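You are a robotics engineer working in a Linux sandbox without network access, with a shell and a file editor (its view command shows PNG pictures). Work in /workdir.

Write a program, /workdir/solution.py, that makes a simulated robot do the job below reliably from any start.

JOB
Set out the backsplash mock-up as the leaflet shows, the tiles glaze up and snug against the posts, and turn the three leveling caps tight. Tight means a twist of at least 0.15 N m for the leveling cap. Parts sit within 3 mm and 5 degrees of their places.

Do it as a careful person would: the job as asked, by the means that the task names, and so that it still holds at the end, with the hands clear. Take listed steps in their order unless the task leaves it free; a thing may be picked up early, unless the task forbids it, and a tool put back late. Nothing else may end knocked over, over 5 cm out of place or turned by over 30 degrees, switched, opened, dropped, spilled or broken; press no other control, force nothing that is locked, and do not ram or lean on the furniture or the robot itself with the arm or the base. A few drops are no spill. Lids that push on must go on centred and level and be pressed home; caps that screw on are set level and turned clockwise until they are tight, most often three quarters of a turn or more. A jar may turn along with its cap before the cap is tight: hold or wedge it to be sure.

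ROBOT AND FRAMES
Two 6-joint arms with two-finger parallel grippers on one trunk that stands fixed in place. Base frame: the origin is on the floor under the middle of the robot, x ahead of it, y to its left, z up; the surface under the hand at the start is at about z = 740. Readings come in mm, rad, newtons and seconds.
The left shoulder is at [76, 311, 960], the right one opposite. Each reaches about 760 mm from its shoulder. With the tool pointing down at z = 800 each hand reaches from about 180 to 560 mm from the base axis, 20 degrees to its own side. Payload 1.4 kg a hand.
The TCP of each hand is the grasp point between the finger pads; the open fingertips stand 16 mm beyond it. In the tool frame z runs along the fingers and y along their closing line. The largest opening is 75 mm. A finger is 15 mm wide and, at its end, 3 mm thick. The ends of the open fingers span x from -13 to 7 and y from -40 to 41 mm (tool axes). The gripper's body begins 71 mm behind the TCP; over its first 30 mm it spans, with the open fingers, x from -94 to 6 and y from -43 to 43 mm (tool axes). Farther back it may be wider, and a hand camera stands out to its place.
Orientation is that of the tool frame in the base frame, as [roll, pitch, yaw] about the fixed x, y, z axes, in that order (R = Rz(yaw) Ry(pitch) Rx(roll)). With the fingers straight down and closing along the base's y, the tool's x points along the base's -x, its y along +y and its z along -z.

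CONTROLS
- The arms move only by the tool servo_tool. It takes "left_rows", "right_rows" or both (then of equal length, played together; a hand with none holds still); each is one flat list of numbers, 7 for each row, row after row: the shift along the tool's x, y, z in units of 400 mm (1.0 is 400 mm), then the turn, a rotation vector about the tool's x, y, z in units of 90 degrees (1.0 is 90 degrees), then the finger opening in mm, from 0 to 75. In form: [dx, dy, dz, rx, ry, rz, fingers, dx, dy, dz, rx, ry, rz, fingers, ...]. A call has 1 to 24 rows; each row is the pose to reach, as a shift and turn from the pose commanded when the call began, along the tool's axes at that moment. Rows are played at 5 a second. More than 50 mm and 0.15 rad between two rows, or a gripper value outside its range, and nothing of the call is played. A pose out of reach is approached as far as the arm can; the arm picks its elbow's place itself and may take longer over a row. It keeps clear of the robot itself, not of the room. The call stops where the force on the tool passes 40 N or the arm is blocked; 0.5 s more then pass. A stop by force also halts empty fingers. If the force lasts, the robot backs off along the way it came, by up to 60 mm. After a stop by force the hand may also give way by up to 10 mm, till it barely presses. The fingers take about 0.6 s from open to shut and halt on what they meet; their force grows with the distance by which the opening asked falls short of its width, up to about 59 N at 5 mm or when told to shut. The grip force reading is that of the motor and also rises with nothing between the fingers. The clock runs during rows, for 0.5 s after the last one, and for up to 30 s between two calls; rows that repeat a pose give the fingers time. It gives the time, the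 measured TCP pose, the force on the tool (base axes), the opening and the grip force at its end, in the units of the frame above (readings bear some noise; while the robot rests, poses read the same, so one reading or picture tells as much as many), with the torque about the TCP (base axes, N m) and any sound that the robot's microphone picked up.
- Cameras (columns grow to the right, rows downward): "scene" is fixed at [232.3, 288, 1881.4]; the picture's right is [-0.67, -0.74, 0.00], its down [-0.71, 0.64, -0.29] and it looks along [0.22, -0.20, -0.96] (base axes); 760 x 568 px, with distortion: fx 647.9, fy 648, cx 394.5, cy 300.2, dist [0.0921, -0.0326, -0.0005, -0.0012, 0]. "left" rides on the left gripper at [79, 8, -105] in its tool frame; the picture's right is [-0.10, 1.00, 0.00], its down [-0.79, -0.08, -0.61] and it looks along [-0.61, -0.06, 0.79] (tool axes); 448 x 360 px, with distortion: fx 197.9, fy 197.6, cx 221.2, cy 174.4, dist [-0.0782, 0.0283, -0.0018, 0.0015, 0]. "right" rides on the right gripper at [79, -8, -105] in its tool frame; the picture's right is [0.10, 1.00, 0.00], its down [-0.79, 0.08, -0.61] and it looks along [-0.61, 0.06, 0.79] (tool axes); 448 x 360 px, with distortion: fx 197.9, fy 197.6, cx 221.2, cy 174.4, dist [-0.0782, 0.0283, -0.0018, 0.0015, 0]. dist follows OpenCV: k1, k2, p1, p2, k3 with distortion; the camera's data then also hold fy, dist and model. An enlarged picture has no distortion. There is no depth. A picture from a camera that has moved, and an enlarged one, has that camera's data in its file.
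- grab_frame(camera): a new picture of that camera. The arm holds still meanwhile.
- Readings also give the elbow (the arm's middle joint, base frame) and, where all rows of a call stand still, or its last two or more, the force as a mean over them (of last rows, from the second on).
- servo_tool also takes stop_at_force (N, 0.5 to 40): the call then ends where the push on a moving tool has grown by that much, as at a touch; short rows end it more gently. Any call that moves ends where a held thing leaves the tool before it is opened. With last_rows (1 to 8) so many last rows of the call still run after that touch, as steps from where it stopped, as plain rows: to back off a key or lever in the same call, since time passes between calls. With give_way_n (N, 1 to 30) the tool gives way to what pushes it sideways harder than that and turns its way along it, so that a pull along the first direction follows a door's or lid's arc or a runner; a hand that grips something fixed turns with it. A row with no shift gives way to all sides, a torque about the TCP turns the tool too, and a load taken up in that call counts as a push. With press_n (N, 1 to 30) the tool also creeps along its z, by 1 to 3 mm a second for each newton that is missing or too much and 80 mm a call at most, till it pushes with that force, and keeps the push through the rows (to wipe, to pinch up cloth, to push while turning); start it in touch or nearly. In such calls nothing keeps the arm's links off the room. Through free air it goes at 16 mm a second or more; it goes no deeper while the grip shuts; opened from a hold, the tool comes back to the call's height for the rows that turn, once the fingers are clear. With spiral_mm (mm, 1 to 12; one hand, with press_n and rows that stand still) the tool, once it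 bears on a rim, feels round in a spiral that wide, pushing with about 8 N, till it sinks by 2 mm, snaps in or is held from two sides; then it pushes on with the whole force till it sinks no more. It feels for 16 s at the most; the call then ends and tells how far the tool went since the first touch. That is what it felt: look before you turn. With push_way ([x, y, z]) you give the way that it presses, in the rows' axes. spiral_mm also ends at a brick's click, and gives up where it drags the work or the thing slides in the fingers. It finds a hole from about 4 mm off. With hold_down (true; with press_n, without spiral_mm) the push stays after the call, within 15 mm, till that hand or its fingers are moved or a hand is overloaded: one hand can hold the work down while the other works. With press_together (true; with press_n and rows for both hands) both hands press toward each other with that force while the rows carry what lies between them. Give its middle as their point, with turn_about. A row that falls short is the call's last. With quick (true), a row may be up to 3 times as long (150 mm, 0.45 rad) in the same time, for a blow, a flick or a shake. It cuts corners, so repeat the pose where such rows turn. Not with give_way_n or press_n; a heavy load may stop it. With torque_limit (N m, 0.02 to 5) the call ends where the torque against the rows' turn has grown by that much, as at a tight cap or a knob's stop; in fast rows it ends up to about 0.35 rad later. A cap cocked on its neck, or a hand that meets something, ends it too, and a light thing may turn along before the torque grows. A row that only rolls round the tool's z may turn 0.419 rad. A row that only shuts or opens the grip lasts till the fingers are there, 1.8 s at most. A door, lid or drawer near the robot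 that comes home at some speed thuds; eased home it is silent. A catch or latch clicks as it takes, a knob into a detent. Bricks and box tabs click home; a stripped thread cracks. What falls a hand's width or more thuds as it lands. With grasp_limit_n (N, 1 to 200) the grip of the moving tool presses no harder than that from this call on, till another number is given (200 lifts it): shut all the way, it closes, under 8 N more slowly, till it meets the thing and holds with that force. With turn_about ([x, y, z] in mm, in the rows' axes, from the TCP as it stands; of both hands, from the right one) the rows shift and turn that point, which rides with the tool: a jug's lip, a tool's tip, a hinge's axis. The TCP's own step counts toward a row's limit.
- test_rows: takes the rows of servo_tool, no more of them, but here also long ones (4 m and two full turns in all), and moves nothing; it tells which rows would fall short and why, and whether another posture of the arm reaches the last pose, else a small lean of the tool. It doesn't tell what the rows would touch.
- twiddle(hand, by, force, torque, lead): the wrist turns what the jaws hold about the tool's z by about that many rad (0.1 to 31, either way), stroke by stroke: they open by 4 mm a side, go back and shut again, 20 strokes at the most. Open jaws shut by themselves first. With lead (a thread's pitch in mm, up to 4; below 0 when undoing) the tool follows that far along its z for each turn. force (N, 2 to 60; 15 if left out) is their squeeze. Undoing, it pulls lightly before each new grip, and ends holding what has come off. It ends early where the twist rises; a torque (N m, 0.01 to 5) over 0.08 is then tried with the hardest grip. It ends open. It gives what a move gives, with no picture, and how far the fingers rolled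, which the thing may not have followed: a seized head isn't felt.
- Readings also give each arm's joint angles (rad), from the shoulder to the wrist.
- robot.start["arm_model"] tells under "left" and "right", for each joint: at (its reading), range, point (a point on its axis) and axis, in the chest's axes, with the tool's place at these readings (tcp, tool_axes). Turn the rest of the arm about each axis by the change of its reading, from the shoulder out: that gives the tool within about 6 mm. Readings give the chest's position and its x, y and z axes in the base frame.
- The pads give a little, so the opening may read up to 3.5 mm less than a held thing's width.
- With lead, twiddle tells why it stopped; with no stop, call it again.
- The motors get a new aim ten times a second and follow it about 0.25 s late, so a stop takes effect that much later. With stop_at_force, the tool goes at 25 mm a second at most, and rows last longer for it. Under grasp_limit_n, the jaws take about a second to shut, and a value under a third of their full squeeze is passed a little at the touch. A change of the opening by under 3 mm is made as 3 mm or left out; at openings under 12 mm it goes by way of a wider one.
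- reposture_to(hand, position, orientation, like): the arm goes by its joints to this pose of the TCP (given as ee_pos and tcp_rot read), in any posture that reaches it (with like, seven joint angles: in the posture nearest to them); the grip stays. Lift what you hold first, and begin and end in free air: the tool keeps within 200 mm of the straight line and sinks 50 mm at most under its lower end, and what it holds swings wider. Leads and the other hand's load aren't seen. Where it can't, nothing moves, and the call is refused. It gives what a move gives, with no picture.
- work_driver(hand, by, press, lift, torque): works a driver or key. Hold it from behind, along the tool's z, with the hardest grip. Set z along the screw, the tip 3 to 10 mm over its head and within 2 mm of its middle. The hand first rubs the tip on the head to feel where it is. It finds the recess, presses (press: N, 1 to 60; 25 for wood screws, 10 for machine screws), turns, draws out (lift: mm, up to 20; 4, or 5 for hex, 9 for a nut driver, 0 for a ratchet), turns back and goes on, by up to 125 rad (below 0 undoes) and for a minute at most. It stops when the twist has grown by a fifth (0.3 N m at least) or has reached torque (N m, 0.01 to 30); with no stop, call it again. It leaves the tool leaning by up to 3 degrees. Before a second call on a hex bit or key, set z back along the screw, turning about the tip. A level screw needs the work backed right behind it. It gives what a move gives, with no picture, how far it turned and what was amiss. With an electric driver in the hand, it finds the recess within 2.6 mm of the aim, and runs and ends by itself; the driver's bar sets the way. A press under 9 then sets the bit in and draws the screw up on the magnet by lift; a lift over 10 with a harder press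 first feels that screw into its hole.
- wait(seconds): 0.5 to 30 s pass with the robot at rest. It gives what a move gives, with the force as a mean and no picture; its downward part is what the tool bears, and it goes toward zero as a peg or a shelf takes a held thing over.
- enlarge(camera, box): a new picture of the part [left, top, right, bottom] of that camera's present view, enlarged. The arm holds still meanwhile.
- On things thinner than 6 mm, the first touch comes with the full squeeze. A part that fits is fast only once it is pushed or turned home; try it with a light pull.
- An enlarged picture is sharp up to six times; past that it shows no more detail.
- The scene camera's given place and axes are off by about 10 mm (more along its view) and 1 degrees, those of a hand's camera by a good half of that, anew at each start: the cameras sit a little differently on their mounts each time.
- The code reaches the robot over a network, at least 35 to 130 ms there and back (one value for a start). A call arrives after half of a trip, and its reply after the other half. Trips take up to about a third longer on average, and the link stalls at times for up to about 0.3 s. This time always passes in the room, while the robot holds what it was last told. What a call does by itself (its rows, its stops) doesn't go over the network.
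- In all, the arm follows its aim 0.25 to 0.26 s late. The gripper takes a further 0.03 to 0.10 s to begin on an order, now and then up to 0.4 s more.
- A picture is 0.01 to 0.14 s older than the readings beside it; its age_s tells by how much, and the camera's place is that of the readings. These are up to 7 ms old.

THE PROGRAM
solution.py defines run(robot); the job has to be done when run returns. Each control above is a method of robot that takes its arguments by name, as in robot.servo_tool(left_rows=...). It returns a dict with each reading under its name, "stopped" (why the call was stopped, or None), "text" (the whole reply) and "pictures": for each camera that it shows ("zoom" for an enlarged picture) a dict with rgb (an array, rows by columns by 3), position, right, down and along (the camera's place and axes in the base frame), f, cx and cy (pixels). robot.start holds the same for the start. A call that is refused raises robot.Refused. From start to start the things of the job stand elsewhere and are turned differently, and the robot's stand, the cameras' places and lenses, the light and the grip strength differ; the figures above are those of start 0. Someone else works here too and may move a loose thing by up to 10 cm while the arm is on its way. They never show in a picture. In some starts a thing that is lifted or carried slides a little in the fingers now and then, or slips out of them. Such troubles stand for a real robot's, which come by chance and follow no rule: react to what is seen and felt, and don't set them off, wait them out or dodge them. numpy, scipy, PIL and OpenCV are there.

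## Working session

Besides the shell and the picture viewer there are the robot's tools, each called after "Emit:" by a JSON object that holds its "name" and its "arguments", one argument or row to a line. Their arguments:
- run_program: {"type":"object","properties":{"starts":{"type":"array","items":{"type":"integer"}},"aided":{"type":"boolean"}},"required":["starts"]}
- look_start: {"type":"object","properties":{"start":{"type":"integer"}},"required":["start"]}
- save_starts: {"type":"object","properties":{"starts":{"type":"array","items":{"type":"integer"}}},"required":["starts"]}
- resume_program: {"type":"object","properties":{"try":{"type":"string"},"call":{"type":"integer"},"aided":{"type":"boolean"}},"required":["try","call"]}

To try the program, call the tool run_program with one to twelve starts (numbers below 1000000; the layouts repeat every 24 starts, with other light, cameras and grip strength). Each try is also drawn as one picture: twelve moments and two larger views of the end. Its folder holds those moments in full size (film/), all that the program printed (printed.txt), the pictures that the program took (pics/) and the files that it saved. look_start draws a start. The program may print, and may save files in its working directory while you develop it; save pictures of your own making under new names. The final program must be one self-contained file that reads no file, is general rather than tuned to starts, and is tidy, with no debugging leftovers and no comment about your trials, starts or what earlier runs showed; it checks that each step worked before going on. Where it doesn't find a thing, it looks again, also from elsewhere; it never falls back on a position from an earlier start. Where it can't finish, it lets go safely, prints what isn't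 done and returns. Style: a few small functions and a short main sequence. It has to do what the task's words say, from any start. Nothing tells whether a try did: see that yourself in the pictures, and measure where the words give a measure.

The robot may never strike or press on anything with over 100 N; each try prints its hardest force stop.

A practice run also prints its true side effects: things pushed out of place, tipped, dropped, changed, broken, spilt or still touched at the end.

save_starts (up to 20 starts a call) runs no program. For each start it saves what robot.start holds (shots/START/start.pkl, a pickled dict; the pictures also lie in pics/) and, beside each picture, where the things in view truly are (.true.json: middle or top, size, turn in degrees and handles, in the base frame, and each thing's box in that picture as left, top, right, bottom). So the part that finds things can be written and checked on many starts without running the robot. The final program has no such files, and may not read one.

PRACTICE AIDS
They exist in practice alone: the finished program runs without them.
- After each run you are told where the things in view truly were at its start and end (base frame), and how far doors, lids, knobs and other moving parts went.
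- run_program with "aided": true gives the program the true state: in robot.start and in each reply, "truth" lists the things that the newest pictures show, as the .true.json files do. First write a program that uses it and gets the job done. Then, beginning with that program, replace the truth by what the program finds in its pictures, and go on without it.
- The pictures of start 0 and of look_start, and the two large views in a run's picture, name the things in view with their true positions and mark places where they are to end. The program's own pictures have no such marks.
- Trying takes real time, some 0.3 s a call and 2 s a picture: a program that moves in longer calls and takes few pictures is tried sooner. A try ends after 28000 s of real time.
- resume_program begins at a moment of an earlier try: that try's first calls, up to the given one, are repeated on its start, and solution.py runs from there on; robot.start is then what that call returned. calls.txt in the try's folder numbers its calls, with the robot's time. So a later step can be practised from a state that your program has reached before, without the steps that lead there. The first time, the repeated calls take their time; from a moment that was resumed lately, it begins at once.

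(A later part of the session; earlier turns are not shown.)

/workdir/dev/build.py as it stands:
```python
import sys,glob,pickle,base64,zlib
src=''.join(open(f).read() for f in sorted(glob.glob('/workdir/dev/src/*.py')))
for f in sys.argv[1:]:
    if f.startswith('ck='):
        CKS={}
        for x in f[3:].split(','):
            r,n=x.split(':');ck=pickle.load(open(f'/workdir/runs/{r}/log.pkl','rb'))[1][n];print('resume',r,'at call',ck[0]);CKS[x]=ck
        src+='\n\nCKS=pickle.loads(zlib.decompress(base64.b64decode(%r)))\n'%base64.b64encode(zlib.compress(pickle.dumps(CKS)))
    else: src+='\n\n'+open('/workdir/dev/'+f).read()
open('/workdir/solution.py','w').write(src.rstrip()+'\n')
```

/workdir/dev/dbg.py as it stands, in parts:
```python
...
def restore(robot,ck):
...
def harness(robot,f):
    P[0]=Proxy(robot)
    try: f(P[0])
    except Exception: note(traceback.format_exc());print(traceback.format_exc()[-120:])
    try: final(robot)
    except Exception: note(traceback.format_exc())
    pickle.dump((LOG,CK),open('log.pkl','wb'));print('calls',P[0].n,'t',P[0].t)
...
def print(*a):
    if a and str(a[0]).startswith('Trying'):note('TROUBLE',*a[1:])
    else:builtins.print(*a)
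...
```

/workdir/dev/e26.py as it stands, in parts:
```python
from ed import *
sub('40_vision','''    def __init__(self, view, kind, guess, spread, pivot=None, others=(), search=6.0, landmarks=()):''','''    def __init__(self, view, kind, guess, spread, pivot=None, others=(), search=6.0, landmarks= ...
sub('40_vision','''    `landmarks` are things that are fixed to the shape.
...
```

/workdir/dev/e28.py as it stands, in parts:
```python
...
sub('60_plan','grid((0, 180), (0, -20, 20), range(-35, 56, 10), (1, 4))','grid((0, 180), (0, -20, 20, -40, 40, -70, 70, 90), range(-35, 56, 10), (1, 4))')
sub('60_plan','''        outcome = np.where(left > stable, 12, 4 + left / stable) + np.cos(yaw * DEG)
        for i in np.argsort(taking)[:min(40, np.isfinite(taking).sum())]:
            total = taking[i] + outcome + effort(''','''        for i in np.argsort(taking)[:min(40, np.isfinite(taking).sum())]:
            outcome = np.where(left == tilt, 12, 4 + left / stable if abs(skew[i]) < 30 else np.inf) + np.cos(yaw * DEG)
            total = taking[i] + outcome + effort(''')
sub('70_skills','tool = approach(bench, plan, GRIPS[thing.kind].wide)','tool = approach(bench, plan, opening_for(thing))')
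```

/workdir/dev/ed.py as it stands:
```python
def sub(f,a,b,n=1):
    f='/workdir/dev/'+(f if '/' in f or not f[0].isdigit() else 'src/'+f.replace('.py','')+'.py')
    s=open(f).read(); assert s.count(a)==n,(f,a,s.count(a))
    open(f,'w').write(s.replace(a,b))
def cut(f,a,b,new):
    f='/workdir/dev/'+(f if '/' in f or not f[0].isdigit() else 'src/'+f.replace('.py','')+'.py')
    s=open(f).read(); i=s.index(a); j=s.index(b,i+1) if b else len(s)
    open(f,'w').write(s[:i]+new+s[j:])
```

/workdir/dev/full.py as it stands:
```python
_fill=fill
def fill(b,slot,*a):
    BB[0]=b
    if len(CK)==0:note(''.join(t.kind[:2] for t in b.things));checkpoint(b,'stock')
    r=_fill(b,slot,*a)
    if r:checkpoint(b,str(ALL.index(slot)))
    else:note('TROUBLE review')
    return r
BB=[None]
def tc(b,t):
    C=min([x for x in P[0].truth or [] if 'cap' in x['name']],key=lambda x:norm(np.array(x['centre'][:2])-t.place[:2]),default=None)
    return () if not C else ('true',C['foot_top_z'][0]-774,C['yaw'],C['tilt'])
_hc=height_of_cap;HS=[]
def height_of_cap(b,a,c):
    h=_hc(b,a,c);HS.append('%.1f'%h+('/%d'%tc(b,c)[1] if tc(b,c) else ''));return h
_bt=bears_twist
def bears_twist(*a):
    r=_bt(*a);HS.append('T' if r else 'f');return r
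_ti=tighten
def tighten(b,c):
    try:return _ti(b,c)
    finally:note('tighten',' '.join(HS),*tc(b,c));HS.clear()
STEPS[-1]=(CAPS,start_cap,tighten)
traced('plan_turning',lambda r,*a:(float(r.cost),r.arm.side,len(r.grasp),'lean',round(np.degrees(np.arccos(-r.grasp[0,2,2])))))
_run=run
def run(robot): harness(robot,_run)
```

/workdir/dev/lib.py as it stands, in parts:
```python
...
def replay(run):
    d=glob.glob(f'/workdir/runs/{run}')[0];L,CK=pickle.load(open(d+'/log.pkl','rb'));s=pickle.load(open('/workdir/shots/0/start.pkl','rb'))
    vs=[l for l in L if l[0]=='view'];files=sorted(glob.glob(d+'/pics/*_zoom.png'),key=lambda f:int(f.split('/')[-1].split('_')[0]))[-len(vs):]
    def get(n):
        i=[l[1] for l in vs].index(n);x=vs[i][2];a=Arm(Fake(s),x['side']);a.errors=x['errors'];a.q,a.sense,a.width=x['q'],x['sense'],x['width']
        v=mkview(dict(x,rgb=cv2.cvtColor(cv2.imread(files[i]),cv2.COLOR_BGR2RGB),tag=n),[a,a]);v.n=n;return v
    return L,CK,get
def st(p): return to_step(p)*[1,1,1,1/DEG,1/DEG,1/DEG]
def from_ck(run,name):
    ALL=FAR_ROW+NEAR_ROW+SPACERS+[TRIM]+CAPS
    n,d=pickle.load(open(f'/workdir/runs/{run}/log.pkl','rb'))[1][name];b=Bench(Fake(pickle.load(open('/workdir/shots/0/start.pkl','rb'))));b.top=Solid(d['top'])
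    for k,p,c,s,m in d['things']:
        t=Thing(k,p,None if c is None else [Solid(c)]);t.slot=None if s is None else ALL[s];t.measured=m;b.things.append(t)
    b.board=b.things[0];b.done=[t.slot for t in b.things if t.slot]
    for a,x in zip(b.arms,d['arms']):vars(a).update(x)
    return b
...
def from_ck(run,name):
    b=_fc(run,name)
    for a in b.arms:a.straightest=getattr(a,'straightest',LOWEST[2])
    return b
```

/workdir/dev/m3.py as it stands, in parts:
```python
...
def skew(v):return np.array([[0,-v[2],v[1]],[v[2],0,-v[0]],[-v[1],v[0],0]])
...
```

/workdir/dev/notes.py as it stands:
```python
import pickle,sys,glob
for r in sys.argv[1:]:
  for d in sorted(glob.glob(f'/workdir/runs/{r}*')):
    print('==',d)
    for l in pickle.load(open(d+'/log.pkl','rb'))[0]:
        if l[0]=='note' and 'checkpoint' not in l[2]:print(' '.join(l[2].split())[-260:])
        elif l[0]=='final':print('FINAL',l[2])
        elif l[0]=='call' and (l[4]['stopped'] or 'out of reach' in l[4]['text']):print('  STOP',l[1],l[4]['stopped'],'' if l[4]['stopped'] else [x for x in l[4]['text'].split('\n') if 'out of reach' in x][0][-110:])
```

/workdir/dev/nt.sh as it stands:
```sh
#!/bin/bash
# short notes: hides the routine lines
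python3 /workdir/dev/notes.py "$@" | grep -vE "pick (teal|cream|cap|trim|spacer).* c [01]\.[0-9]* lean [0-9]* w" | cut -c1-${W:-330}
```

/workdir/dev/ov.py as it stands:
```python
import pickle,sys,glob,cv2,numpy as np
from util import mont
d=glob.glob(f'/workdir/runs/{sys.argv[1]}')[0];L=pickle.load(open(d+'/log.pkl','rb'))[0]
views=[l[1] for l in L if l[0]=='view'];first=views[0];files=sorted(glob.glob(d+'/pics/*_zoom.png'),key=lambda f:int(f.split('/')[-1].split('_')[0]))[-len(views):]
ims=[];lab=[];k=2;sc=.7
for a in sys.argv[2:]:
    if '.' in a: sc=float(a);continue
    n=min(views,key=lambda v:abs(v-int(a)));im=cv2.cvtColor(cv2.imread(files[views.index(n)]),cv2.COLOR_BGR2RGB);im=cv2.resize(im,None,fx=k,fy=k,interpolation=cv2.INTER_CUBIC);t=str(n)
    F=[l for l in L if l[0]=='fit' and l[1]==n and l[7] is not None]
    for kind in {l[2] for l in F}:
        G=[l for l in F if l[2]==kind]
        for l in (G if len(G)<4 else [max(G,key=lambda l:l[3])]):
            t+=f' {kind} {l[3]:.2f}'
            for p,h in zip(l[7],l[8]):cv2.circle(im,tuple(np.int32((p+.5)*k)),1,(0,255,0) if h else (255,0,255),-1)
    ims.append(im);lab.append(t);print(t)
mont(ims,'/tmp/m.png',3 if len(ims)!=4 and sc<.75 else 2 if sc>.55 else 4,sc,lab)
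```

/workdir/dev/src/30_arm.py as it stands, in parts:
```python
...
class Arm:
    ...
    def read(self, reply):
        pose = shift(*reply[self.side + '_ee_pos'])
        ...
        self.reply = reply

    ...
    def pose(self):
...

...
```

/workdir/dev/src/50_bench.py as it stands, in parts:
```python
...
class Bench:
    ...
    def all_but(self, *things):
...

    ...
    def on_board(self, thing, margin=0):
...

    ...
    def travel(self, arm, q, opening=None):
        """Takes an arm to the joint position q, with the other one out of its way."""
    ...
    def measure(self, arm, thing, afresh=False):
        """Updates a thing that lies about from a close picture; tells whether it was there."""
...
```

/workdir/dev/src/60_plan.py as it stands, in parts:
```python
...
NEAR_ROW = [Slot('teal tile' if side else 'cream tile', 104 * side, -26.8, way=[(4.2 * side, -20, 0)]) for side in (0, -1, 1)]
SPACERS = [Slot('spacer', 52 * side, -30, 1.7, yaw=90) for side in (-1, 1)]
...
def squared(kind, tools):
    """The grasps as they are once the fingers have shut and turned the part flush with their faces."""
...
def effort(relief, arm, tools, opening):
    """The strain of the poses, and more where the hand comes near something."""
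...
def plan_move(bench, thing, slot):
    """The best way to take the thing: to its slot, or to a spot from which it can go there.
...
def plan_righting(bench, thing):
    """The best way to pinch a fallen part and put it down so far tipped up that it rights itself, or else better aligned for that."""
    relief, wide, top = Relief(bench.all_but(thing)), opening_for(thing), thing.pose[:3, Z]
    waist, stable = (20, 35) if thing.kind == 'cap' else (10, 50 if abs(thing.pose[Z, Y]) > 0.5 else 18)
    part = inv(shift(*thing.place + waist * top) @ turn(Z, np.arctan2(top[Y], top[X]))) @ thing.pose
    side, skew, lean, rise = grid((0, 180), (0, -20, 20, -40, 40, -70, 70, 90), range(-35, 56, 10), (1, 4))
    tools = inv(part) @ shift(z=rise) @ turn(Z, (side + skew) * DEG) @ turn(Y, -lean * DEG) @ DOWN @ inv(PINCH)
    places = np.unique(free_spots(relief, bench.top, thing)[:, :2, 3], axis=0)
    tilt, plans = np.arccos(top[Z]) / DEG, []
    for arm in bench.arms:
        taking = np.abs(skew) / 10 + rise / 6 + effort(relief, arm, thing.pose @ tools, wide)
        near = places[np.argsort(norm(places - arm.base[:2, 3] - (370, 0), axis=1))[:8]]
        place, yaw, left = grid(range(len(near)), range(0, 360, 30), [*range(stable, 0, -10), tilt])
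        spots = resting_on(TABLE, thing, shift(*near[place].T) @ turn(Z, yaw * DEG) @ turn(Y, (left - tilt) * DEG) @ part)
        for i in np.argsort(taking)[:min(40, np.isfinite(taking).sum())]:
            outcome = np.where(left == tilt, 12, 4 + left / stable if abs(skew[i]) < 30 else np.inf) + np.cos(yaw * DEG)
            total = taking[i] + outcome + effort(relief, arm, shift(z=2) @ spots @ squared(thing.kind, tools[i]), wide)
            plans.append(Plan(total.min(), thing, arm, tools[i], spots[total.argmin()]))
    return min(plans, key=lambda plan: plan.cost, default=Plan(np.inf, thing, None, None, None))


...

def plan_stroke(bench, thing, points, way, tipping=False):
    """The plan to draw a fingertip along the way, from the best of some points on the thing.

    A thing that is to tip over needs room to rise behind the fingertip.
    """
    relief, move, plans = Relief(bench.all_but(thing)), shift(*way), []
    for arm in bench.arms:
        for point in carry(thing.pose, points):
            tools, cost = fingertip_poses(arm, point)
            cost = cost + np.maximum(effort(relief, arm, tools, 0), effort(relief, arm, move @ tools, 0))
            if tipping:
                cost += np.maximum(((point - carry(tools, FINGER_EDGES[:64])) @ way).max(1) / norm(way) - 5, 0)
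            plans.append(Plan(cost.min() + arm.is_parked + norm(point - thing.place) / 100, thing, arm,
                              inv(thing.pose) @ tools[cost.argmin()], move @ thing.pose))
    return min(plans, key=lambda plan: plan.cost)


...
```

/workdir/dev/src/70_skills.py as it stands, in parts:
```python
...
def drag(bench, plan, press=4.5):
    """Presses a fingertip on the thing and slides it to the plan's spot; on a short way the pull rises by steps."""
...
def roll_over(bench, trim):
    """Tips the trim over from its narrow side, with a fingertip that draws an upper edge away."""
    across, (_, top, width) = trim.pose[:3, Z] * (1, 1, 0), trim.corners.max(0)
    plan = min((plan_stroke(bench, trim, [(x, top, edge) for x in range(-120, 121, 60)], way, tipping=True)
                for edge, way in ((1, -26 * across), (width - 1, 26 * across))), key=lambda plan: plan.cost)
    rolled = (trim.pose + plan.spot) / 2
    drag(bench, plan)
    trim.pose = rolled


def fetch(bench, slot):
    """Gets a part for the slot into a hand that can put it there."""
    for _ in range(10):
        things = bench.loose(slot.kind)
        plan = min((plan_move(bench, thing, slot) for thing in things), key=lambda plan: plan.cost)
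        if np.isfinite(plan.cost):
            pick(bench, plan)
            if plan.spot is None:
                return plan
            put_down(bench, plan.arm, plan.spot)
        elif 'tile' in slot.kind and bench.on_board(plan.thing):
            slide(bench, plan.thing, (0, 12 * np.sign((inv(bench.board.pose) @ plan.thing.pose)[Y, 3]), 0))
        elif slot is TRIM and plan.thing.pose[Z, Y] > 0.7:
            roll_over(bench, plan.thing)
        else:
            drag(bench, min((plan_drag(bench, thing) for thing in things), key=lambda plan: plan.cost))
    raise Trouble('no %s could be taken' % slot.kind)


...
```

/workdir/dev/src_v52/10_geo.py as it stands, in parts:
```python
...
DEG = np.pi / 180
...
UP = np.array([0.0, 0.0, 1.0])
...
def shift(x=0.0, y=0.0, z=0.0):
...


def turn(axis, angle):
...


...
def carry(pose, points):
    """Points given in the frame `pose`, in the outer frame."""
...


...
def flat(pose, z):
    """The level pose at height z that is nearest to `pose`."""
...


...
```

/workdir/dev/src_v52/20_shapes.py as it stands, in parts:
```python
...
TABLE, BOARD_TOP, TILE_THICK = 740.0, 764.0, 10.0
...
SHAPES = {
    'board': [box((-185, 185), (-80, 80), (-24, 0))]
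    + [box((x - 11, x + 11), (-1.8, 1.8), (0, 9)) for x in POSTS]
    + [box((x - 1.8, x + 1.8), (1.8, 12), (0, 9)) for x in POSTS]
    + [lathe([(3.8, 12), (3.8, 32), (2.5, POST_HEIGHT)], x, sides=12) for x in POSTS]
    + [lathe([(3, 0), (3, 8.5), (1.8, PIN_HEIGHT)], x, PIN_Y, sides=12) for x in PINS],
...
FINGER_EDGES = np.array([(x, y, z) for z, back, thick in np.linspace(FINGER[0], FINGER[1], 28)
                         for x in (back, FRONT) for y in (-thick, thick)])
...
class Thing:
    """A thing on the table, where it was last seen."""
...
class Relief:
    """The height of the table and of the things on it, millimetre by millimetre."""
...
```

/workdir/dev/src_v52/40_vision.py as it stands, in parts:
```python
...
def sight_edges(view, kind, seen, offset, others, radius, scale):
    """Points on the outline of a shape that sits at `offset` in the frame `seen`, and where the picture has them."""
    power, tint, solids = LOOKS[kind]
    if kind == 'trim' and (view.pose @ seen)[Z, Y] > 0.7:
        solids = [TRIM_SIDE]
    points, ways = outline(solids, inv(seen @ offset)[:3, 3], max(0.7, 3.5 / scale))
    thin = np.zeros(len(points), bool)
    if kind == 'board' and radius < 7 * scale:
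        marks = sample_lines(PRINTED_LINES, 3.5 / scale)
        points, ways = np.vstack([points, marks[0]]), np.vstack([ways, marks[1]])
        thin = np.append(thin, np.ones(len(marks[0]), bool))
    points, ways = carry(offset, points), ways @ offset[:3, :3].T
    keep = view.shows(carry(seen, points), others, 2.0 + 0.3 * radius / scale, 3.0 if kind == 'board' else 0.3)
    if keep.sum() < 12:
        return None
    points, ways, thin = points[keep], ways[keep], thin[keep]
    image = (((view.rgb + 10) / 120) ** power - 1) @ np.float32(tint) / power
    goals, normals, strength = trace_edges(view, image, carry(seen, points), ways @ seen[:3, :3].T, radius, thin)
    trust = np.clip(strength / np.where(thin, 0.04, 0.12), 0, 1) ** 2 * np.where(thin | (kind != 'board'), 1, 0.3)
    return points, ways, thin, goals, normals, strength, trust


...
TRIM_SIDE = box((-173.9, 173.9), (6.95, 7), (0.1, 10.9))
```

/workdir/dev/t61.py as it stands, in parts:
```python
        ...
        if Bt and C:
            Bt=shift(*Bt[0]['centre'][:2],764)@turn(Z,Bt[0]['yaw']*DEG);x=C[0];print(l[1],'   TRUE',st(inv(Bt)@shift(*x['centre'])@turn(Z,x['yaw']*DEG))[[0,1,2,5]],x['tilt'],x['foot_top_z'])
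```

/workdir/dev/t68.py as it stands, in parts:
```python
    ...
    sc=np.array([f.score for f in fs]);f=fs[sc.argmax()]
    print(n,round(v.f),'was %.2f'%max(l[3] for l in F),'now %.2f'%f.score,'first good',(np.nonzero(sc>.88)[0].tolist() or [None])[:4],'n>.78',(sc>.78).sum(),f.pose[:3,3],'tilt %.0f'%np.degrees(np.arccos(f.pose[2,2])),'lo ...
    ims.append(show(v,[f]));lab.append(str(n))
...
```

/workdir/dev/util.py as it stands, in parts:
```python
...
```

```bash
cd /workdir/dev; cat > e29.py <<'E'
from ed import *
sub('60_plan','''        for i in np.argsort(taking)[:min(40, np.isfinite(taking).sum())]:
            outcome = np.where(left == tilt, 12, 4 + left / stable if abs(skew[i]) < 30 else np.inf) + np.cos(yaw * DEG)
            total = taking[i] + outcome + effort(relief, arm, shift(z=2) @ spots @ squared(thing.kind, tools[i]), wide)
''','''        outcome = np.where(left > stable, 12, 4 + left / stable) + np.cos(yaw * DEG)
        for i in np.argsort(taking)[:min(40, np.isfinite(taking).sum())]:
            total = taking[i] + outcome + effort(relief, arm, shift(z=2) @ spots @ squared(thing.kind, tools[i]), wide)
            total[(left != tilt) & (abs(skew[i]) > 30)] = np.inf
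''')
E
python3 e29.py; cat p15.py; echo ----; cat p16.py; grep -nE "^(64[0-9]|3[89][0-9]):" ../runs/054_start96/calls.txt | head -0; sed -n 640,648p ../runs/054_start96/calls.txt; sed -n 384,392p ../runs/054_start109/calls.txt;  sed -n 419,424p ../runs/054_start106/calls.txt
```

```text
def go(robot):
    b=restore(robot,list(CKS.values())[0]);BB[0]=b
    for a in b.arms:a.held=None;a.read(robot.start);a.aim=a.q;a.adrift=True;a.opening=a.width;a.shunned=[]
    t=[t for t in b.things if t.kind=='trim'][0];t.pose=shift(596.3,-123.4,740)@turn(Z,yaw_of(t.pose));t.measured=False
    fill(b,TRIM,hang_trim,snug_trim)
def run(robot): harness(robot,go)
----
def go(robot):
    b=restore(robot,list(CKS.values())[0]);BB[0]=b;CK['x']=(0,0)
    for a in b.arms:a.held=None;a.read(robot.start);a.aim=a.q;a.adrift=True;a.opening=a.width;a.shunned=[]
    t=[t for t in b.things if t.kind=='trim'][0];t.pose=shift(418,28,740)@turn(Z,yaw_of(t.pose));t.measured=False
    first=[1];_sa=set_aside
    def sa(b):
        if first:first.pop();raise Dropped('test')
        _sa(b)
    globals()['set_aside']=sa
    r=fill(b,TRIM,hang_trim,snug_trim);note('fill',r)
    if not any(work_through(b) for _ in range(4)):print('no')
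    for a in b.arms:b.travel(a,a.parked)
def run(robot): harness(robot,go)
640 1112.4 s servo_tool
641 1114.3 s servo_tool
642 1116.1 s wait
643 1116.2 s enlarge
644 1122.4 s enlarge
645 1125.8 s servo_tool
646 1125.9 s enlarge
647 1139.9 s servo_tool
648 1144.3 s servo_tool
384 702.5 s enlarge
385 710.4 s servo_tool
386 710.4 s enlarge
387 710.7 s enlarge
388 719.8 s servo_tool
389 719.8 s enlarge
390 722.0 s servo_tool
391 722.0 s enlarge
392 727.9 s enlarge
419 761.7 s enlarge
420 763.9 s servo_tool
421 764.0 s enlarge
422 764.2 s enlarge
423 767.1 s servo_tool
424 767.2 s enlarge
```

```bash
cd /workdir/dev; cat > p17.py <<'E'
def go(robot):
    b=restore(robot,list(CKS.values())[0]);BB[0]=b;CK['x']=(0,0)
    for a in b.arms:a.held=None;a.read(robot.start);a.aim=a.q;a.adrift=True;a.opening=a.width;a.shunned=[]
    TEST(b)
    for a in b.arms:b.travel(a,a.parked)
def run(robot): harness(robot,go)
E
cat > /tmp/x.py <<'E'
def TEST(b):
    for t in b.things:
        if t.kind=='spacer' and not t.slot:t.measured=False
    for s in SPACERS:fill(b,s,set_spacer,snug_spacer);b.done.append(s)
E
cp /tmp/x.py p18.py; python3 build.py dbg.py full.py ck=054_start96:8 p17.py p18.py
```

```text
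resume 054_start96 at call 603
```

Emit:
{"name": "resume_program", "arguments": {
  "try": "054_start96",
  "call": 646,
  "aided": true
}}

```text
start 96: the program ran to its end; ended at 1477 s after 181 calls; force stops 0; side effects: none; picture: runs/055_start96/film.png
truly, at the start (base frame, mm): tile mock-up board middle [477.0, 31.0, 769.0], turned -95.0 degrees; cream half tile middle [697.0, -362.0, 745.0], turned -111.0 degrees; teal subway tile middle [284.0, 285.0, 745.0], turned -13.0 degrees; teal subway tile middle [610.0, 473.0, 745.0], turned -100.0 degrees; cream half tile middle [477.0, -342.0, 745.0], turned -80.0 degrees; teal subway tile middle [642.0, 271.0, 745.0], turned 9.0 degrees; cream subway tile middle [499.0, 312.0, 745.0], turned -57.0 degrees; teal subway tile middle [496.0, 516.0, 745.0], turned -154.0 degrees; joint spacer middle [687.0, -270.0, 752.0], turned -119.0 degrees; joint spacer middle [308.0, -391.0, 752.0], turned 157.0 degrees; edge trim middle [307.0, -77.0, 745.0], turned -102.0 degrees; leveling cap middle [391.0, -272.0, 757.0], turned 101.0 degrees; leveling cap middle [388.0, -363.0, 757.0], turned 162.0 degrees; leveling cap middle [407.0, -437.0, 757.0], turned -70.0 degrees
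truly, at the end (base frame, mm): tile mock-up board middle [477.0, 31.0, 769.0], turned -95.0 degrees; cream half tile middle [494.0, -101.0, 769.0], turned -96.0 degrees; teal subway tile middle [460.0, 136.0, 769.0], turned -95.0 degrees; teal subway tile middle [441.0, -71.0, 769.0], turned 85.0 degrees; teal subway tile middle [510.0, 80.0, 769.0], turned -94.0 degrees; cream subway tile middle [450.0, 32.0, 769.0], turned -94.0 degrees; teal subway tile middle [500.0, -24.0, 769.0], turned 85.0 degrees; joint spacer middle [452.0, 84.0, 778.0], turned -95.0 degrees; joint spacer middle [442.0, -19.0, 778.0], turned -95.0 degrees; edge trim middle [307.0, -77.0, 745.0], turned -102.0 degrees; leveling cap middle [391.0, -272.0, 757.0], turned 101.0 degrees; leveling cap middle [388.0, -363.0, 757.0], turned 162.0 degrees; leveling cap middle [407.0, -437.0, 757.0], turned -70.0 degrees
calls 783 t 1476.6
```

```bash
cd /workdir/dev; W=190 ./nt.sh 055_start96
```

```text
== /workdir/runs/055_start96
[607 t1132] plan_righting spacer 16.05 tilt 106 to 106
[613 t1150] pick spacer r c 16.05 lean 136 stage w 17.20 [-1.3 0. -0.2 -0. -0.2 -0. ]
[623 t1179] examine spacer True [ 326.3 -276.7] vs exp [ 0.7 -12.2 -31.2]
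[623 t1179] plan_righting spacer 4.97 tilt 106 to 40
[629 t1200] pick spacer r c 4.97 lean 81 stage w 19.10 [-0.1 0. -1. 0. -0.2 -0. ]
[649 t1252] find_joint [-52.7 -48.1]
[661 t1268] lower_into -2.17 [-51.4 -28. 12.2] [0.3 0.1 0. ]
[665 t1270] find_joint [-52.5 -47.8]
[679 t1288] lower_into -1.18 [-51.2 -28.9 12.1] [-0.1 0.2 0.2]
[683 t1290] find_joint [-52.1 -47.6]
[692 t1303] lower_into 4.28 [-48.4 -31.4 6.4] [-0.2 -0.4 0.2]
[698 t1311] inspect cream tile [ 0. -27.] [ 1.8 0. -0.2 1.5] true-me [ 0.6 -0.1 0.2 -0.5 0. ]
[705 t1326] inspect teal tile [-104. -27.] [0.3 0.1 0.1 0.5] true-me [ 0.6 0.6 -0.1 -0.5 0. ]
[711 t1340] inspect teal tile [104. -27.] [ 6.4 -0.2 -0.1 0.1] true-me [ 0.4 -0.4 0.1 -0.1 0. ]
[718 t1352] push [-1. 0.] [('r', 30)]
[721 t1355] inspect cream tile [ 0. -27.] [-0.4 0.2 -0.2 0.5] true-me [ 0.6 0.5 0.2 -0.5 0. ]
[728 t1371] inspect teal tile [-104. -27.] [-2.3 0. 0.1 0.5] true-me [ 0.2 0.4 -0.1 -0.5 0. ]
[734 t1386] inspect teal tile [104. -27.] [-0.4 0. -0.1 -0.2] true-me [ 0.1 -0.3 0.1 0.2 0. ]
[745 t1408] push [1. 0.] [('l', 20)]
[748 t1411] inspect cream tile [ 0. -27.] [ 0.4 0.1 -0.1 0.7] true-me [ 1. -0.2 0.1 0.3 0. ]
[751 t1415] inspect teal tile [-104. -27.] [ 0.3 -0. 0.1 0.5] true-me [ 0.6 0.7 -0.1 -0.5 0. ]
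[757 t1428] inspect teal tile [104. -27.] [ 0.1 -0.1 -0.1 0.2] true-me [ 0.6 -0.1 0.1 -0.2 0. ]
[763 t1443] inspect spacer [-52. -30.] [0.6 0.5 0.1 0.2] true-me [ 0.8 -0.1 0.2 -0.2 0. ]
[766 t1446] inspect cream tile [ 0. -27.] [ 0.4 -0.1 -0. 0.8] true-me [ 0.9 -0.1 0. 0.2 0. ]
[769 t1450] inspect teal tile [-104. -27.] [0.3 0. 0.1 0.4] true-me [ 0.6 0.7 -0.1 -0.4 0. ]
[775 t1463] inspect teal tile [104. -27.] [ 0.1 -0. -0.1 0. ] true-me [ 0.6 -0.2 0.1 -0. 0. ]
[778 t1466] inspect spacer [ 52. -30.] [-0.3 0.5 0. 0.1] true-me [ 1.2 -1. 0.3 -0.1 0. ]
FINAL te 0.3,1.8,z0,1 | te 0.8,0.9,z0,0 | ha -0.0,-0.0,z0,0 | ha 0.2,1.6,z0,-1 | cr 1.4,-0.2,z0,1 | te 0.9,0.7,z0,0 | te 0.7,-0.2,z0,0 | sp 1.4,0.5,z2,0 | sp 0.9,-0.5,z2,0 | tr -- | ca -- | 
```

```bash
cd /workdir/dev; cat > p19.py <<'E'
def TEST(b):
    t=[t for t in b.things if t.kind=='teal tile' and not t.slot][0];t.pose=b.board.pose@shift(108,-47);t.measured=False
    s=NEAR_ROW[2];fill(b,s,lay_near_tile,snug_near_tile)
E
python3 build.py dbg.py full.py ck=054_start109:5 p17.py p19.py
```

```text
resume 054_start109 at call 341
```

Emit:
{"name": "resume_program", "arguments": {
  "try": "054_start109",
  "call": 389,
  "aided": true
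}}

```text
start 109: the program ran to its end; ended at 4338 s after 1395 calls; force stops 0; side effects: none; picture: runs/056_start109/film.png
truly, at the start (base frame, mm): tile mock-up board middle [470.0, 24.0, 769.0], turned -93.0 degrees; cream half tile middle [626.0, -229.0, 745.0], turned -116.0 degrees; teal subway tile middle [272.0, 217.0, 745.0], turned 51.0 degrees; teal subway tile middle [505.0, 559.0, 745.0], turned -6.0 degrees; cream half tile middle [463.0, -370.0, 745.0], turned -65.0 degrees; teal subway tile middle [590.0, 302.0, 745.0], turned 142.0 degrees; cream subway tile middle [418.0, 304.0, 745.0], turned 78.0 degrees; teal subway tile middle [311.0, 414.0, 745.0], turned -80.0 degrees; joint spacer middle [475.0, -307.0, 752.0], turned 37.0 degrees; joint spacer middle [550.0, -351.0, 752.0], turned 53.0 degrees; edge trim middle [614.0, 61.0, 745.0], turned -99.0 degrees; leveling cap middle [317.0, -108.0, 757.0], turned -64.0 degrees; leveling cap middle [257.0, -234.0, 757.0], turned 118.0 degrees; leveling cap middle [416.0, -213.0, 757.0], turned -132.0 degrees
truly, at the end (base frame, mm): tile mock-up board middle [471.0, 25.0, 769.0], turned -93.0 degrees; cream half tile middle [491.0, -107.0, 769.0], turned -93.0 degrees; teal subway tile middle [439.0, -79.0, 769.0], turned -93.0 degrees; teal subway tile middle [496.0, -29.0, 769.0], turned -93.0 degrees; cream half tile middle [503.0, 153.0, 769.0], turned 88.0 degrees; teal subway tile middle [501.0, 76.0, 769.0], turned 88.0 degrees; cream subway tile middle [441.0, 35.0, 769.0], turned -95.0 degrees; teal subway tile middle [448.0, 135.0, 769.0], turned 86.0 degrees; joint spacer middle [475.0, -307.0, 752.0], turned 37.0 degrees; joint spacer middle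 [550.0, -351.0, 752.0], turned 53.0 degrees; edge trim middle [614.0, 61.0, 745.0], turned -99.0 degrees; leveling cap middle [317.0, -108.0, 757.0], turned -64.0 degrees; leveling cap middle [257.0, -234.0, 757.0], turned 118.0 degrees; leveling cap middle [416.0, -213.0, 757.0], turned -132.0 degrees
calls 1735 t 4338.3
```

```bash
cd /workdir/dev; W=190 ./nt.sh 056_start109 | head -50
```

```text
== /workdir/runs/056_start109
[356 t770] examine teal tile True [372.2 -72.7] vs exp [-26.7 -44.8 172. ]
[363 t797] TROUBLE the teal tile is not where it was
[365 t798] examine teal tile True [369.8 -76.4] vs exp [-4.1 4.5 0.1]
[379 t838] drag teal tile l to [344.9 -45.1] got [326.4 -21.7]
[389 t869] examine teal tile True [370.3 -80.3] vs exp [-53.1 -46.6 0.1]
[413 t923] drag teal tile l to [345.7 -48.8] got [325.2 -21.6]
[423 t957] examine teal tile True [368. -79.2] vs exp [-52.2 -44.4 0.3]
[439 t1002] drag teal tile l to [352.2 -42.5] got [334.1 -15.4]
[449 t1032] examine teal tile True [367.4 -76.8] vs exp [-56.9 -35. 1.2]
[468 t1081] drag teal tile l to [351.5 -40.1] got [335.8 -14.9]
[479 t1122] examine teal tile True [366.8 -72.4] vs exp [-53.2 -31.2 -0.2]
[479 t1122] TROUBLE the teal tile is out of reach
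[503 t1166] look_again [('teal tile', array([362., -77.]))]
[511 t1196] TROUBLE the teal tile is not where it was
[527 t1237] drag teal tile r to [340.7 -43.8] got [327. -36.9]
[540 t1285] examine teal tile True [367.3 -69.4] vs exp [-27.9 -41.1 -0.3]
[550 t1308] drag teal tile l to [317.5 -6.9] got [301.6 16.5]
[562 t1348] examine teal tile False [301.6 16.5] vs exp [ 0. -0. 0.]
[585 t1390] look_again [('teal tile', array([365., -71.]))]
[597 t1421] drag teal tile r to [314.1 -9. ] got [302.2 -5.7]
[602 t1437] examine teal tile True [365.1 -74. ] vs exp [-60.8 -65. 0.2]
[621 t1479] drag teal tile r to [340.3 -42.7] got [327.1 -37.8]
[626 t1496] examine teal tile True [365.4 -73.9] vs exp [-31.3 -38.7 0.2]
[645 t1536] drag teal tile r to [340.6 -42.5] got [325.3 -35.3]
[647 t1539] examine teal tile True [363.4 -71.4] vs exp [-31.4 -36.5 -0.4]
[647 t1539] TROUBLE the teal tile is out of reach
[675 t1592] look_again [('teal tile', array([362., -73.]))]
[696 t1643] drag teal tile r to [314.4 -9.3] got [301.1 -5.9]
[701 t1663] examine teal tile True [365.5 -74.1] vs exp [-60.3 -66.5 0.1]
[720 t1708] drag teal tile r to [340.7 -42.7] got [328.5 -37.3]
[722 t1711] examine teal tile True [363.4 -70.5] vs exp [-29. -33. -0.2]
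[722 t1711] TROUBLE the teal tile is out of reach
[749 t1761] look_again [('teal tile', array([362., -75.]))]
[765 t1805] drag teal tile r to [314.2 -8.6] got [300.6 -5.2]
[770 t1824] examine teal tile True [365.4 -73.6] vs exp [-60.6 -66.4 0.2]
[789 t1869] drag teal tile r to [340.6 -42.2] got [326.8 -35.5]
[794 t1884] examine teal tile True [365.4 -71.2] vs exp [-31. -38. 0.]
[813 t1925] drag teal tile r to [315.7 -8.4] got [300.6 -6.5]
[818 t1940] examine teal tile True [365.4 -73.5] vs exp [-59. -66.3 0.2]
[837 t1979] drag teal tile r to [340.7 -42.1] got [325.9 -35.2]
[842 t1994] examine teal tile True [365.1 -71.2] vs exp [-31.2 -38.4 0.3]
[861 t2035] drag teal tile r to [315.4 -8.5] got [300.4 -5.8]
[866 t2050] examine teal tile True [364.9 -72.5] vs exp [-58.5 -66.4 0.5]
[885 t2090] drag teal tile r to [315.2 -9.9] got [301.9 -3.6]
[890 t2105] examine teal tile True [365.5 -72.8] vs exp [-61.6 -64.1 0.1]
[909 t2146] drag teal tile r to [315.8 -10.1] got [301.1 -4.9]
[914 t2162] examine teal tile True [365.8 -73.2] vs exp [-60.4 -64.9 0.2]
[933 t2203] drag teal tile r to [316.1 -10.4] got [302.4 -4.1]
[938 t2221] examine teal tile True [366. -73.1] vs exp [-61.3 -64.1 0. ]
```

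```bash
cd /workdir/dev; W=150 ./nt.sh 056_start109 | tail -22; grep -c . ../runs/056_start109/calls.txt
```

```text
[1558 t3898] drag teal tile r to [317.2 -7.8] got [303.7 -2.1]
[1563 t3918] examine teal tile True [366.5 -70.2] vs exp [-60.5 -63.1 0.2]
[1575 t3955] drag teal tile r to [316.8 -7.5] got [302.9 -2.9]
[1575 t3955] TROUBLE no teal tile could be taken
[1580 t3974] examine teal tile True [366.8 -70.4] vs exp [-59.9 -64.1 0. ]
[1598 t4019] drag teal tile r to [317.2 -7.6] got [303.8 -0.5]
[1603 t4039] examine teal tile True [366.7 -70.6] vs exp [-62.4 -63.5 -0. ]
[1613 t4074] drag teal tile r to [317.1 -7.8] got [303.3 -1.3]
[1618 t4095] examine teal tile True [366.6 -70.1] vs exp [-60.9 -63.9 0.2]
[1629 t4130] drag teal tile r to [317. -7.3] got [304.2 -1.5]
[1642 t4179] examine teal tile True [367.2 -64.3] vs exp [-55.1 -63.3 -0.2]
[1661 t4212] drag teal tile l to [354.8 -48.6] got [336.5 -30. ]
[1663 t4216] examine teal tile True [359.1 -63.5] vs exp [-30.8 -16.5 -0.1]
[1678 t4251] drag teal tile r to [343.1 -51.5] got [335.6 -49.3]
[1697 t4280] inspect teal tile [104. -27.] [ 3.9 -22.1 -0.1 0.2] true-me [0.8 1.5 0.1 0.8 0. ]
[1704 t4292] push [0 1] [('r', 67)]
[1710 t4301] inspect teal tile [104. -27.] [ 5.4 -0. 0.1 -0.9] true-me [ 1.1 0.6 -0.1 0.9 0. ]
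[1717 t4310] push [0 1] [('r', 23)]
[1720 t4313] inspect teal tile [104. -27.] [ 5.9 0.5 -0.2 -0.1] true-me [0.6 0. 0.2 0.1 0. ]
[1728 t4325] push [-1. 0.] [('r', 30)]
[1731 t4328] inspect teal tile [104. -27.] [ 0.4 0.4 -0.1 -0.2] true-me [ 1.2 -0.1 0.1 0.2 0. ]
FINAL te -0.5,0.5,z0,1 | te 0.6,1.0,z0,0 | ha 0.3,-1.5,z0,1 | ha 1.0,0.1,z0,0 | cr -8.4,-3.7,z0,-2 | te -4.6,-1.9,z0,-1 | te 1.5,0.3,z0,0 | sp -- | sp
1784
```

```bash
cd /workdir/dev; cat > t70.py <<'E'
from lib import *
L,CK,get=replay('056_start109')
B=None;k=0
for l in L:
    if l[0]=='truth' and l[1]<470:
        T=l[2];Bt=[x for x in T if 'board' in x['name']];C=[x for x in T if 'teal' in x['name'] and x['tilt']>3]
        if Bt and C:
            Bt=shift(*Bt[0]['centre'][:2],764)@turn(Z,Bt[0]['yaw']*DEG);x=C[0];s=(tuple(st(inv(Bt)@shift(*x['centre'])@turn(Z,x['yaw']*DEG))[[0,1,2,5]].round()),x['tilt'],x['foot_top_z'])
            if s!=k:print(l[1],'TRUE',s);k=s
b=from_ck('054_start109','5');t=Thing('teal tile',np.eye(4))
for n in sorted({l[1] for l in L if l[0]=='fit' and l[2]=='teal tile' and l[1]<470}):
    f=max([l for l in L if l[0]=='fit' and l[1]==n and l[2]=='teal tile'],key=lambda l:l[3]);print(n,'%.2f'%f[3],st(inv(b.board.pose)@f[6]@shift(z=5))[:3],'tilt %.0f'%np.degrees(np.arccos(f[6][2,2])),'low %.0f'%carry(f[6],t.corners)[:,2].min())
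E
python3 t70.py; python3 ov.py 056_start109 356 363 365 389 0.6
```

```text
345 TRUE ((np.float64(85.0), np.float64(-95.0), np.float64(-5.0), np.float64(-0.0)), 37, [740.0, 778.0])
381 TRUE ((np.float64(84.0), np.float64(-97.0), np.float64(-6.0), np.float64(-0.0)), 35, [740.0, 777.0])
415 TRUE ((np.float64(83.0), np.float64(-99.0), np.float64(-6.0), np.float64(-0.0)), 33, [740.0, 776.0])
441 TRUE ((np.float64(82.0), np.float64(-99.0), np.float64(-6.0), np.float64(-0.0)), 32, [740.0, 775.0])
345 0.53 [105.21 -46.92  21.04] tilt 14 low 767
348 0.77 [ 86.87 -94.47  -1.62] tilt 31 low 745
356 0.86 [ 81.41 -94.56   1.46] tilt 34 low 747
363 0.72 [ 86.17 -95.82  -2.63] tilt 35 low 743
365 0.82 [ 85.38 -96.21  -3.53] tilt 30 low 744
371 0.84 [ 86.06 -96.46  -4.91] tilt 30 low 742
381 0.13 [  67.86 -156.24  -14.83] tilt 4 low 741
389 0.83 [ 89.07 -95.45   1.01] tilt 32 low 747
396 0.93 [ 84.87 -98.68  -5.51] tilt 33 low 741
415 0.13 [  53.7  -157.54   -7.08] tilt 33 low 739
423 0.83 [ 88.28 -97.82  -0.37] tilt 31 low 746
430 0.91 [  82.67 -100.42   -4.09] tilt 32 low 742
441 0.35 [  49.08 -104.85    1.09] tilt 5 low 758
449 0.83 [ 85.77 -98.67  -1.49] tilt 30 low 744
456 0.93 [  81.43 -100.88   -4.98] tilt 32 low 741
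356 teal tile 0.86
363 teal tile 0.72
365 teal tile 0.82
389 teal tile 0.83
```

View /tmp/m.png

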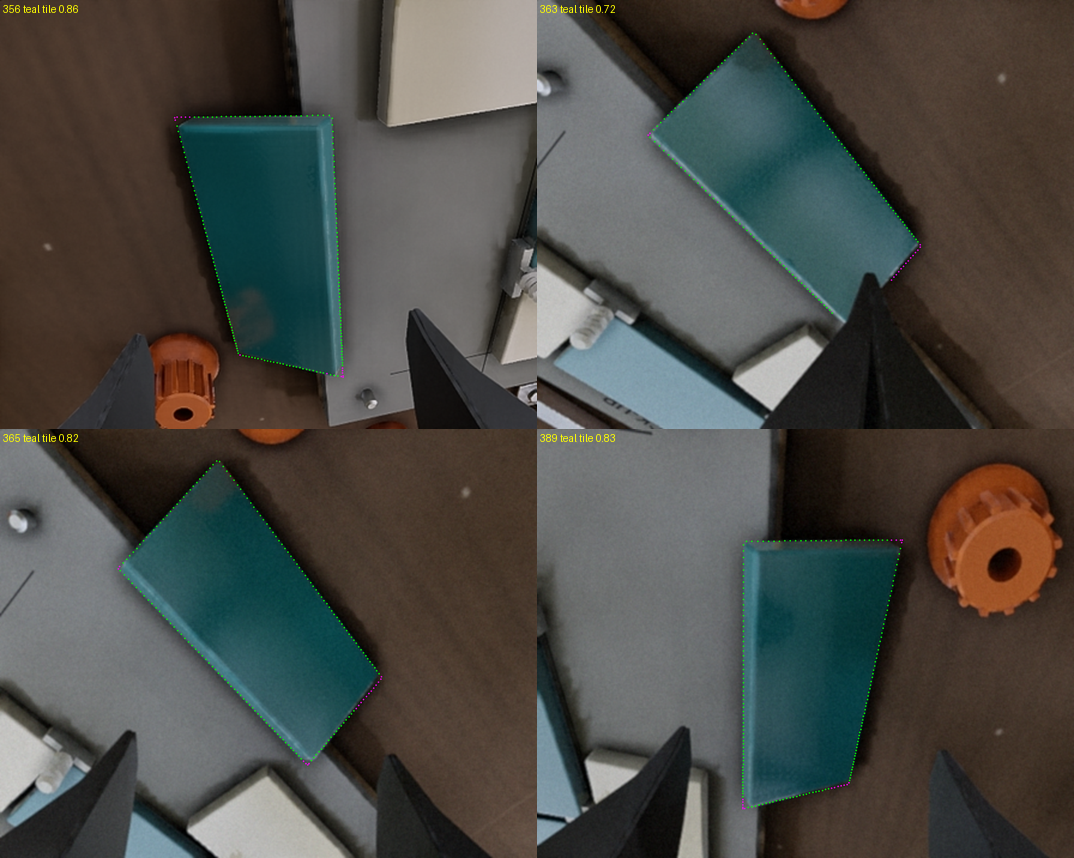

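```bash
cd /workdir/dev; cat > e30.py <<'E'
from ed import *
sub('40_vision','''        solids = [TRIM_SIDE]
''','''        solids = [TRIM_SIDE]
    if 'tile' in kind and (view.pose @ seen @ offset)[Z, Z] < 0.92:
        solids = SHAPES[kind]
''')
cut('60_plan','def plan_stroke(','''    relief, move, plans = Relief(bench.all_but(thing)), shift(*way), []''','''def plan_stroke(bench, thing, points, way, room=0):
    """The plan to draw a fingertip along the way, from the best of some points in the thing's frame.

    `room` is 1 where the thing rises ahead of the fingertip and -1 where it rises behind it.
    """
''')
sub('60_plan','''            if tipping:
                cost += np.maximum(((point - carry(tools, FINGER_EDGES[:64])) @ way).max(1) / norm(way) - 5, 0)
''','''            cost += np.maximum((room * (carry(tools, FINGER_EDGES[:64]) - point) @ way).max(1) / norm(way) - 5, 0)
''')
sub('70_skills','way, tipping=True)','way, room=-1)')
sub('70_skills','''def fetch(bench, slot):''','''def push_off(bench, tile):
    """Pushes a tile off what it leans on, with a fingertip behind its upper edge."""
    downhill, corners = np.append(tile.pose[:2, Z], 0) / norm(tile.pose[:2, Z]), carry(tile.pose, tile.corners)
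    behind = corners[np.argsort(corners @ downhill)[:2]].mean(0) - 8 * downhill + 4 * UP
    lying = flat(shift(*15 * downhill) @ tile.pose, TABLE)
    drag(bench, plan_stroke(bench, tile, carry(inv(tile.pose), [behind]), 28 * downhill, room=1), press=0)
    tile.pose = lying


def fetch(bench, slot):''')
sub('70_skills','''        elif 'tile' in slot.kind and bench.on_board(plan.thing):
''','''        elif 'tile' in slot.kind and plan.thing.pose[Z, Z] < 0.94:
            push_off(bench, plan.thing)
        elif 'tile' in slot.kind and bench.on_board(plan.thing):
''')
E
python3 e30.py; cat src/10_geo.py | sed -n 1,86p | grep -n "def flat" -A8
cat > t71.py <<'E'
from lib import *
import time
L,CK,get=replay('056_start109');b=from_ck('054_start109','5');t=[x for x in b.things if x.kind=='teal tile' and not x.slot][0]
for n in (348,356,363,365,371,389,396,423):
    F=[l for l in L if l[0]=='fit' and l[2]=='teal tile' and l[1]==n];v=get(n);t.pose=F[0][5]
    b.close_up=lambda *a:v;t0=time.time();r=b.measure(v.arm,t,afresh=len(F)>1)
    print(n,len(F),r,st(inv(b.board.pose)@t.pose@shift(z=5))[:3],'tilt %.0f'%np.degrees(np.arccos(t.pose[2,2])),'%.1fs'%(time.time()-t0))
globals()['drag']=lambda b,p,press:print(p.cost,p.arm.side,st(inv(b.board.pose)@t.pose@p.grasp),carry(inv(b.board.pose)@t.pose@p.grasp,FINGER_EDGES[:4]))
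print(plan_move(b,t,NEAR_ROW[2]).cost);push_off(b,t)
E
python3 t71.py
```

```text
69:def flat(pose, z):
70-    """The level pose at height z that is nearest to `pose`."""
71-    return shift(pose[..., 0, 3], pose[..., 1, 3], z) @ turn(Z, yaw_of(pose))
72-
73-
74-def straight(start, end):
75-    """Poses along the straight way from start to end."""
76-    step = to_step(inv(start) @ end)
77-    count = int(norm(step[:3]) / 10 + norm(step[3:]) / 0.1) + 2
348 63 True [ 84.44 -95.84  -4.45] tilt 37 6.8s
356 63 True [ 87.   -95.65  -4.63] tilt 37 7.9s
363 1 True [ 86.35 -94.6   -4.81] tilt 34 0.2s
365 63 True [ 85.26 -97.18  -4.29] tilt 38 7.5s
371 1 True [ 86.04 -95.76  -6.06] tilt 30 0.1s
389 63 True [ 84.01 -96.44  -5.25] tilt 35 7.6s
396 1 True [ 84.89 -98.19  -5.99] tilt 34 0.2s
423 63 True [ 83.55 -98.73  -5.7 ] tilt 34 6.4s
infTraceback (most recent call last):
  File "/workdir/dev/t71.py", line 9, in <module>
    print(plan_move(b,t,NEAR_ROW[2]).cost);push_off(b,t)
                                           ~~~~~~~~^^^^^
  File "/workdir/dev/src/70_skills.py", line 98, in push_off
    drag(bench, plan_stroke(bench, tile, carry(inv(tile.pose), [behind]), 28 * downhill, room=1), press=0)
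    ~~~~^^^^^^^^^^^^^^^^^^^^^^^^^^^^^^^^^^^^^^^^^^^^^^^^^^^^^^^^^^^^^^^^^^^^^^^^^^^^^^^^^^^^^^^^^^^^^^^^^^
  File "/workdir/dev/src/70_skills.py", line 59, in drag
    expected, start = thing.place, approach(bench, plan, GRIPS['trim'].wide * (thing.kind == 'trim'))
                                   ~~~~~~~~^^^^^^^^^^^^^^^^^^^^^^^^^^^^^^^^^^^^^^^^^^^^^^^^^^^^^^^^^^
  File "/workdir/dev/src/70_skills.py", line 12, in approach
    bench.travel(arm, arm.joints(shift(z=HOVER) @ thing.pose @ plan.grasp), opening)
    ~~~~~~~~~~~~^^^^^^^^^^^^^^^^^^^^^^^^^^^^^^^^^^^^^^^^^^^^^^^^^^^^^^^^^^^^^^^^^^^^
  File "/workdir/dev/src/50_bench.py", line 68, in travel
    if arm.follow(self.route(arm, q, spare), opening, pace):
       ~~~~~~~~~~^^^^^^^^^^^^^^^^^^^^^^^^^^^^^^^^^^^^^^^^^^
  File "/workdir/dev/src/30_arm.py", line 198, in follow
    done = self.play(np.array(aims), opening, **options)
  File "/workdir/dev/src/30_arm.py", line 151, in play
    self.read(self.robot.servo_tool(**{self.side + '_rows': rows.ravel().tolist()}, **options))
              ^^^^^^^^^^^^^^^^^^^^^
AttributeError: 'Fake' object has no attribute 'servo_tool'
```

```bash
cd /workdir/dev; cat >> p19.py <<'E'
LIMIT[0]=1020
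E
sed -i 's/^traced(.drag.,lambda r,b,p:/traced("drag",lambda r,b,p,*k:/' dbg.py; python3 build.py dbg.py full.py ck=054_start109:5 p17.py p19.py
```

```text
resume 054_start109 at call 341
```

Emit:
{"name": "resume_program", "arguments": {
  "try": "054_start109",
  "call": 389,
  "aided": true
}}

```text
start 109: the program ran to its end; ended at 897 s after 93 calls; force stops 0; side effects: none; picture: runs/057_start109/film.png
truly, at the start (base frame, mm): tile mock-up board middle [470.0, 24.0, 769.0], turned -93.0 degrees; cream half tile middle [626.0, -229.0, 745.0], turned -116.0 degrees; teal subway tile middle [272.0, 217.0, 745.0], turned 51.0 degrees; teal subway tile middle [505.0, 559.0, 745.0], turned -6.0 degrees; cream half tile middle [463.0, -370.0, 745.0], turned -65.0 degrees; teal subway tile middle [590.0, 302.0, 745.0], turned 142.0 degrees; cream subway tile middle [418.0, 304.0, 745.0], turned 78.0 degrees; teal subway tile middle [311.0, 414.0, 745.0], turned -80.0 degrees; joint spacer middle [475.0, -307.0, 752.0], turned 37.0 degrees; joint spacer middle [550.0, -351.0, 752.0], turned 53.0 degrees; edge trim middle [614.0, 61.0, 745.0], turned -99.0 degrees; leveling cap middle [317.0, -108.0, 757.0], turned -64.0 degrees; leveling cap middle [257.0, -234.0, 757.0], turned 118.0 degrees; leveling cap middle [416.0, -213.0, 757.0], turned -132.0 degrees
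truly, at the end (base frame, mm): tile mock-up board middle [470.0, 25.0, 769.0], turned -93.0 degrees; cream half tile middle [490.0, -107.0, 769.0], turned -93.0 degrees; teal subway tile middle [438.0, -78.0, 769.0], turned -93.0 degrees; teal subway tile middle [495.0, -29.0, 769.0], turned -93.0 degrees; cream half tile middle [502.0, 153.0, 769.0], turned 87.0 degrees; teal subway tile middle [500.0, 76.0, 769.0], turned 88.0 degrees; cream subway tile middle [440.0, 35.0, 769.0], turned -95.0 degrees; teal subway tile middle [447.0, 135.0, 769.0], turned 86.0 degrees; joint spacer middle [475.0, -307.0, 752.0], turned 37.0 degrees; joint spacer middle [550.0, -351.0, 752.0], turned 53.0 degrees; edge trim middle [614.0, 61.0, 745.0], turned -99.0 degrees; leveling cap middle [313.0, -108.0, 757.0], turned -59.0 degrees; leveling cap middle [257.0, -234.0, 757.0], turned 118.0 degrees; leveling cap middle [416.0, -213.0, 757.0], turned -132.0 degrees
calls 433 t 896.8
```

```bash
cd /workdir/dev; W=190 ./nt.sh 057_start109 | head -30
```

```text
== /workdir/runs/057_start109
[348 t741] examine teal tile True [371. -73.8] vs exp [-25.5 -45.8 171. ]
[357 t766] drag teal tile r to [343.2 -70.5] got [334.3 -76.1]
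[359 t770] examine teal tile True [366.2 -72.3] vs exp [ 0.8 -10.1 1.9]
[361 t774] TROUBLE the teal tile is not where it was
[373 t799] drag teal tile r to [332.5 -72.9] got [325.5 -74.4]
[375 t801] examine teal tile True [357.4 -74.1] vs exp [ 1.1 -11.9 -0.2]
[385 t820] drag teal tile r to [332.6 -42.8] got [327.9 -42.6]
[387 t822] examine teal tile True [332.2 -48.2] vs exp [-5. -5. 0.6]
[395 t836] held [0.77, 0.78] [-0. 0. 0. 0. 0. 0.]
[405 t850] inspect teal tile [104. -27.] [ 4.1 -19.5 0. -0.6] true-me [ 1.5 -0. -0. 0.6 0. ]
[412 t862] push [0 1] [('r', 62)]
[418 t870] inspect teal tile [104. -27.] [ 5.7 -0.7 0.2 -0.3] true-me [ 0.9 1.2 -0.2 0.3 0. ]
[426 t884] push [-1. 0.] [('r', 30)]
[429 t886] inspect teal tile [104. -27.] [-0.2 0.2 -0.1 -0.4] true-me [0.7 0. 0.1 0.4 0. ]
FINAL te -0.5,0.5,z0,1 | te 0.6,1.0,z0,0 | ha 0.3,-1.5,z0,0 | ha 1.0,0.1,z0,0 | cr -8.4,-3.7,z0,-2 | te -4.6,-1.9,z0,-1 | te 0.5,0.2,z0,0 | sp -- | sp -- | tr -- | ca -- | ca -- | ca --
```

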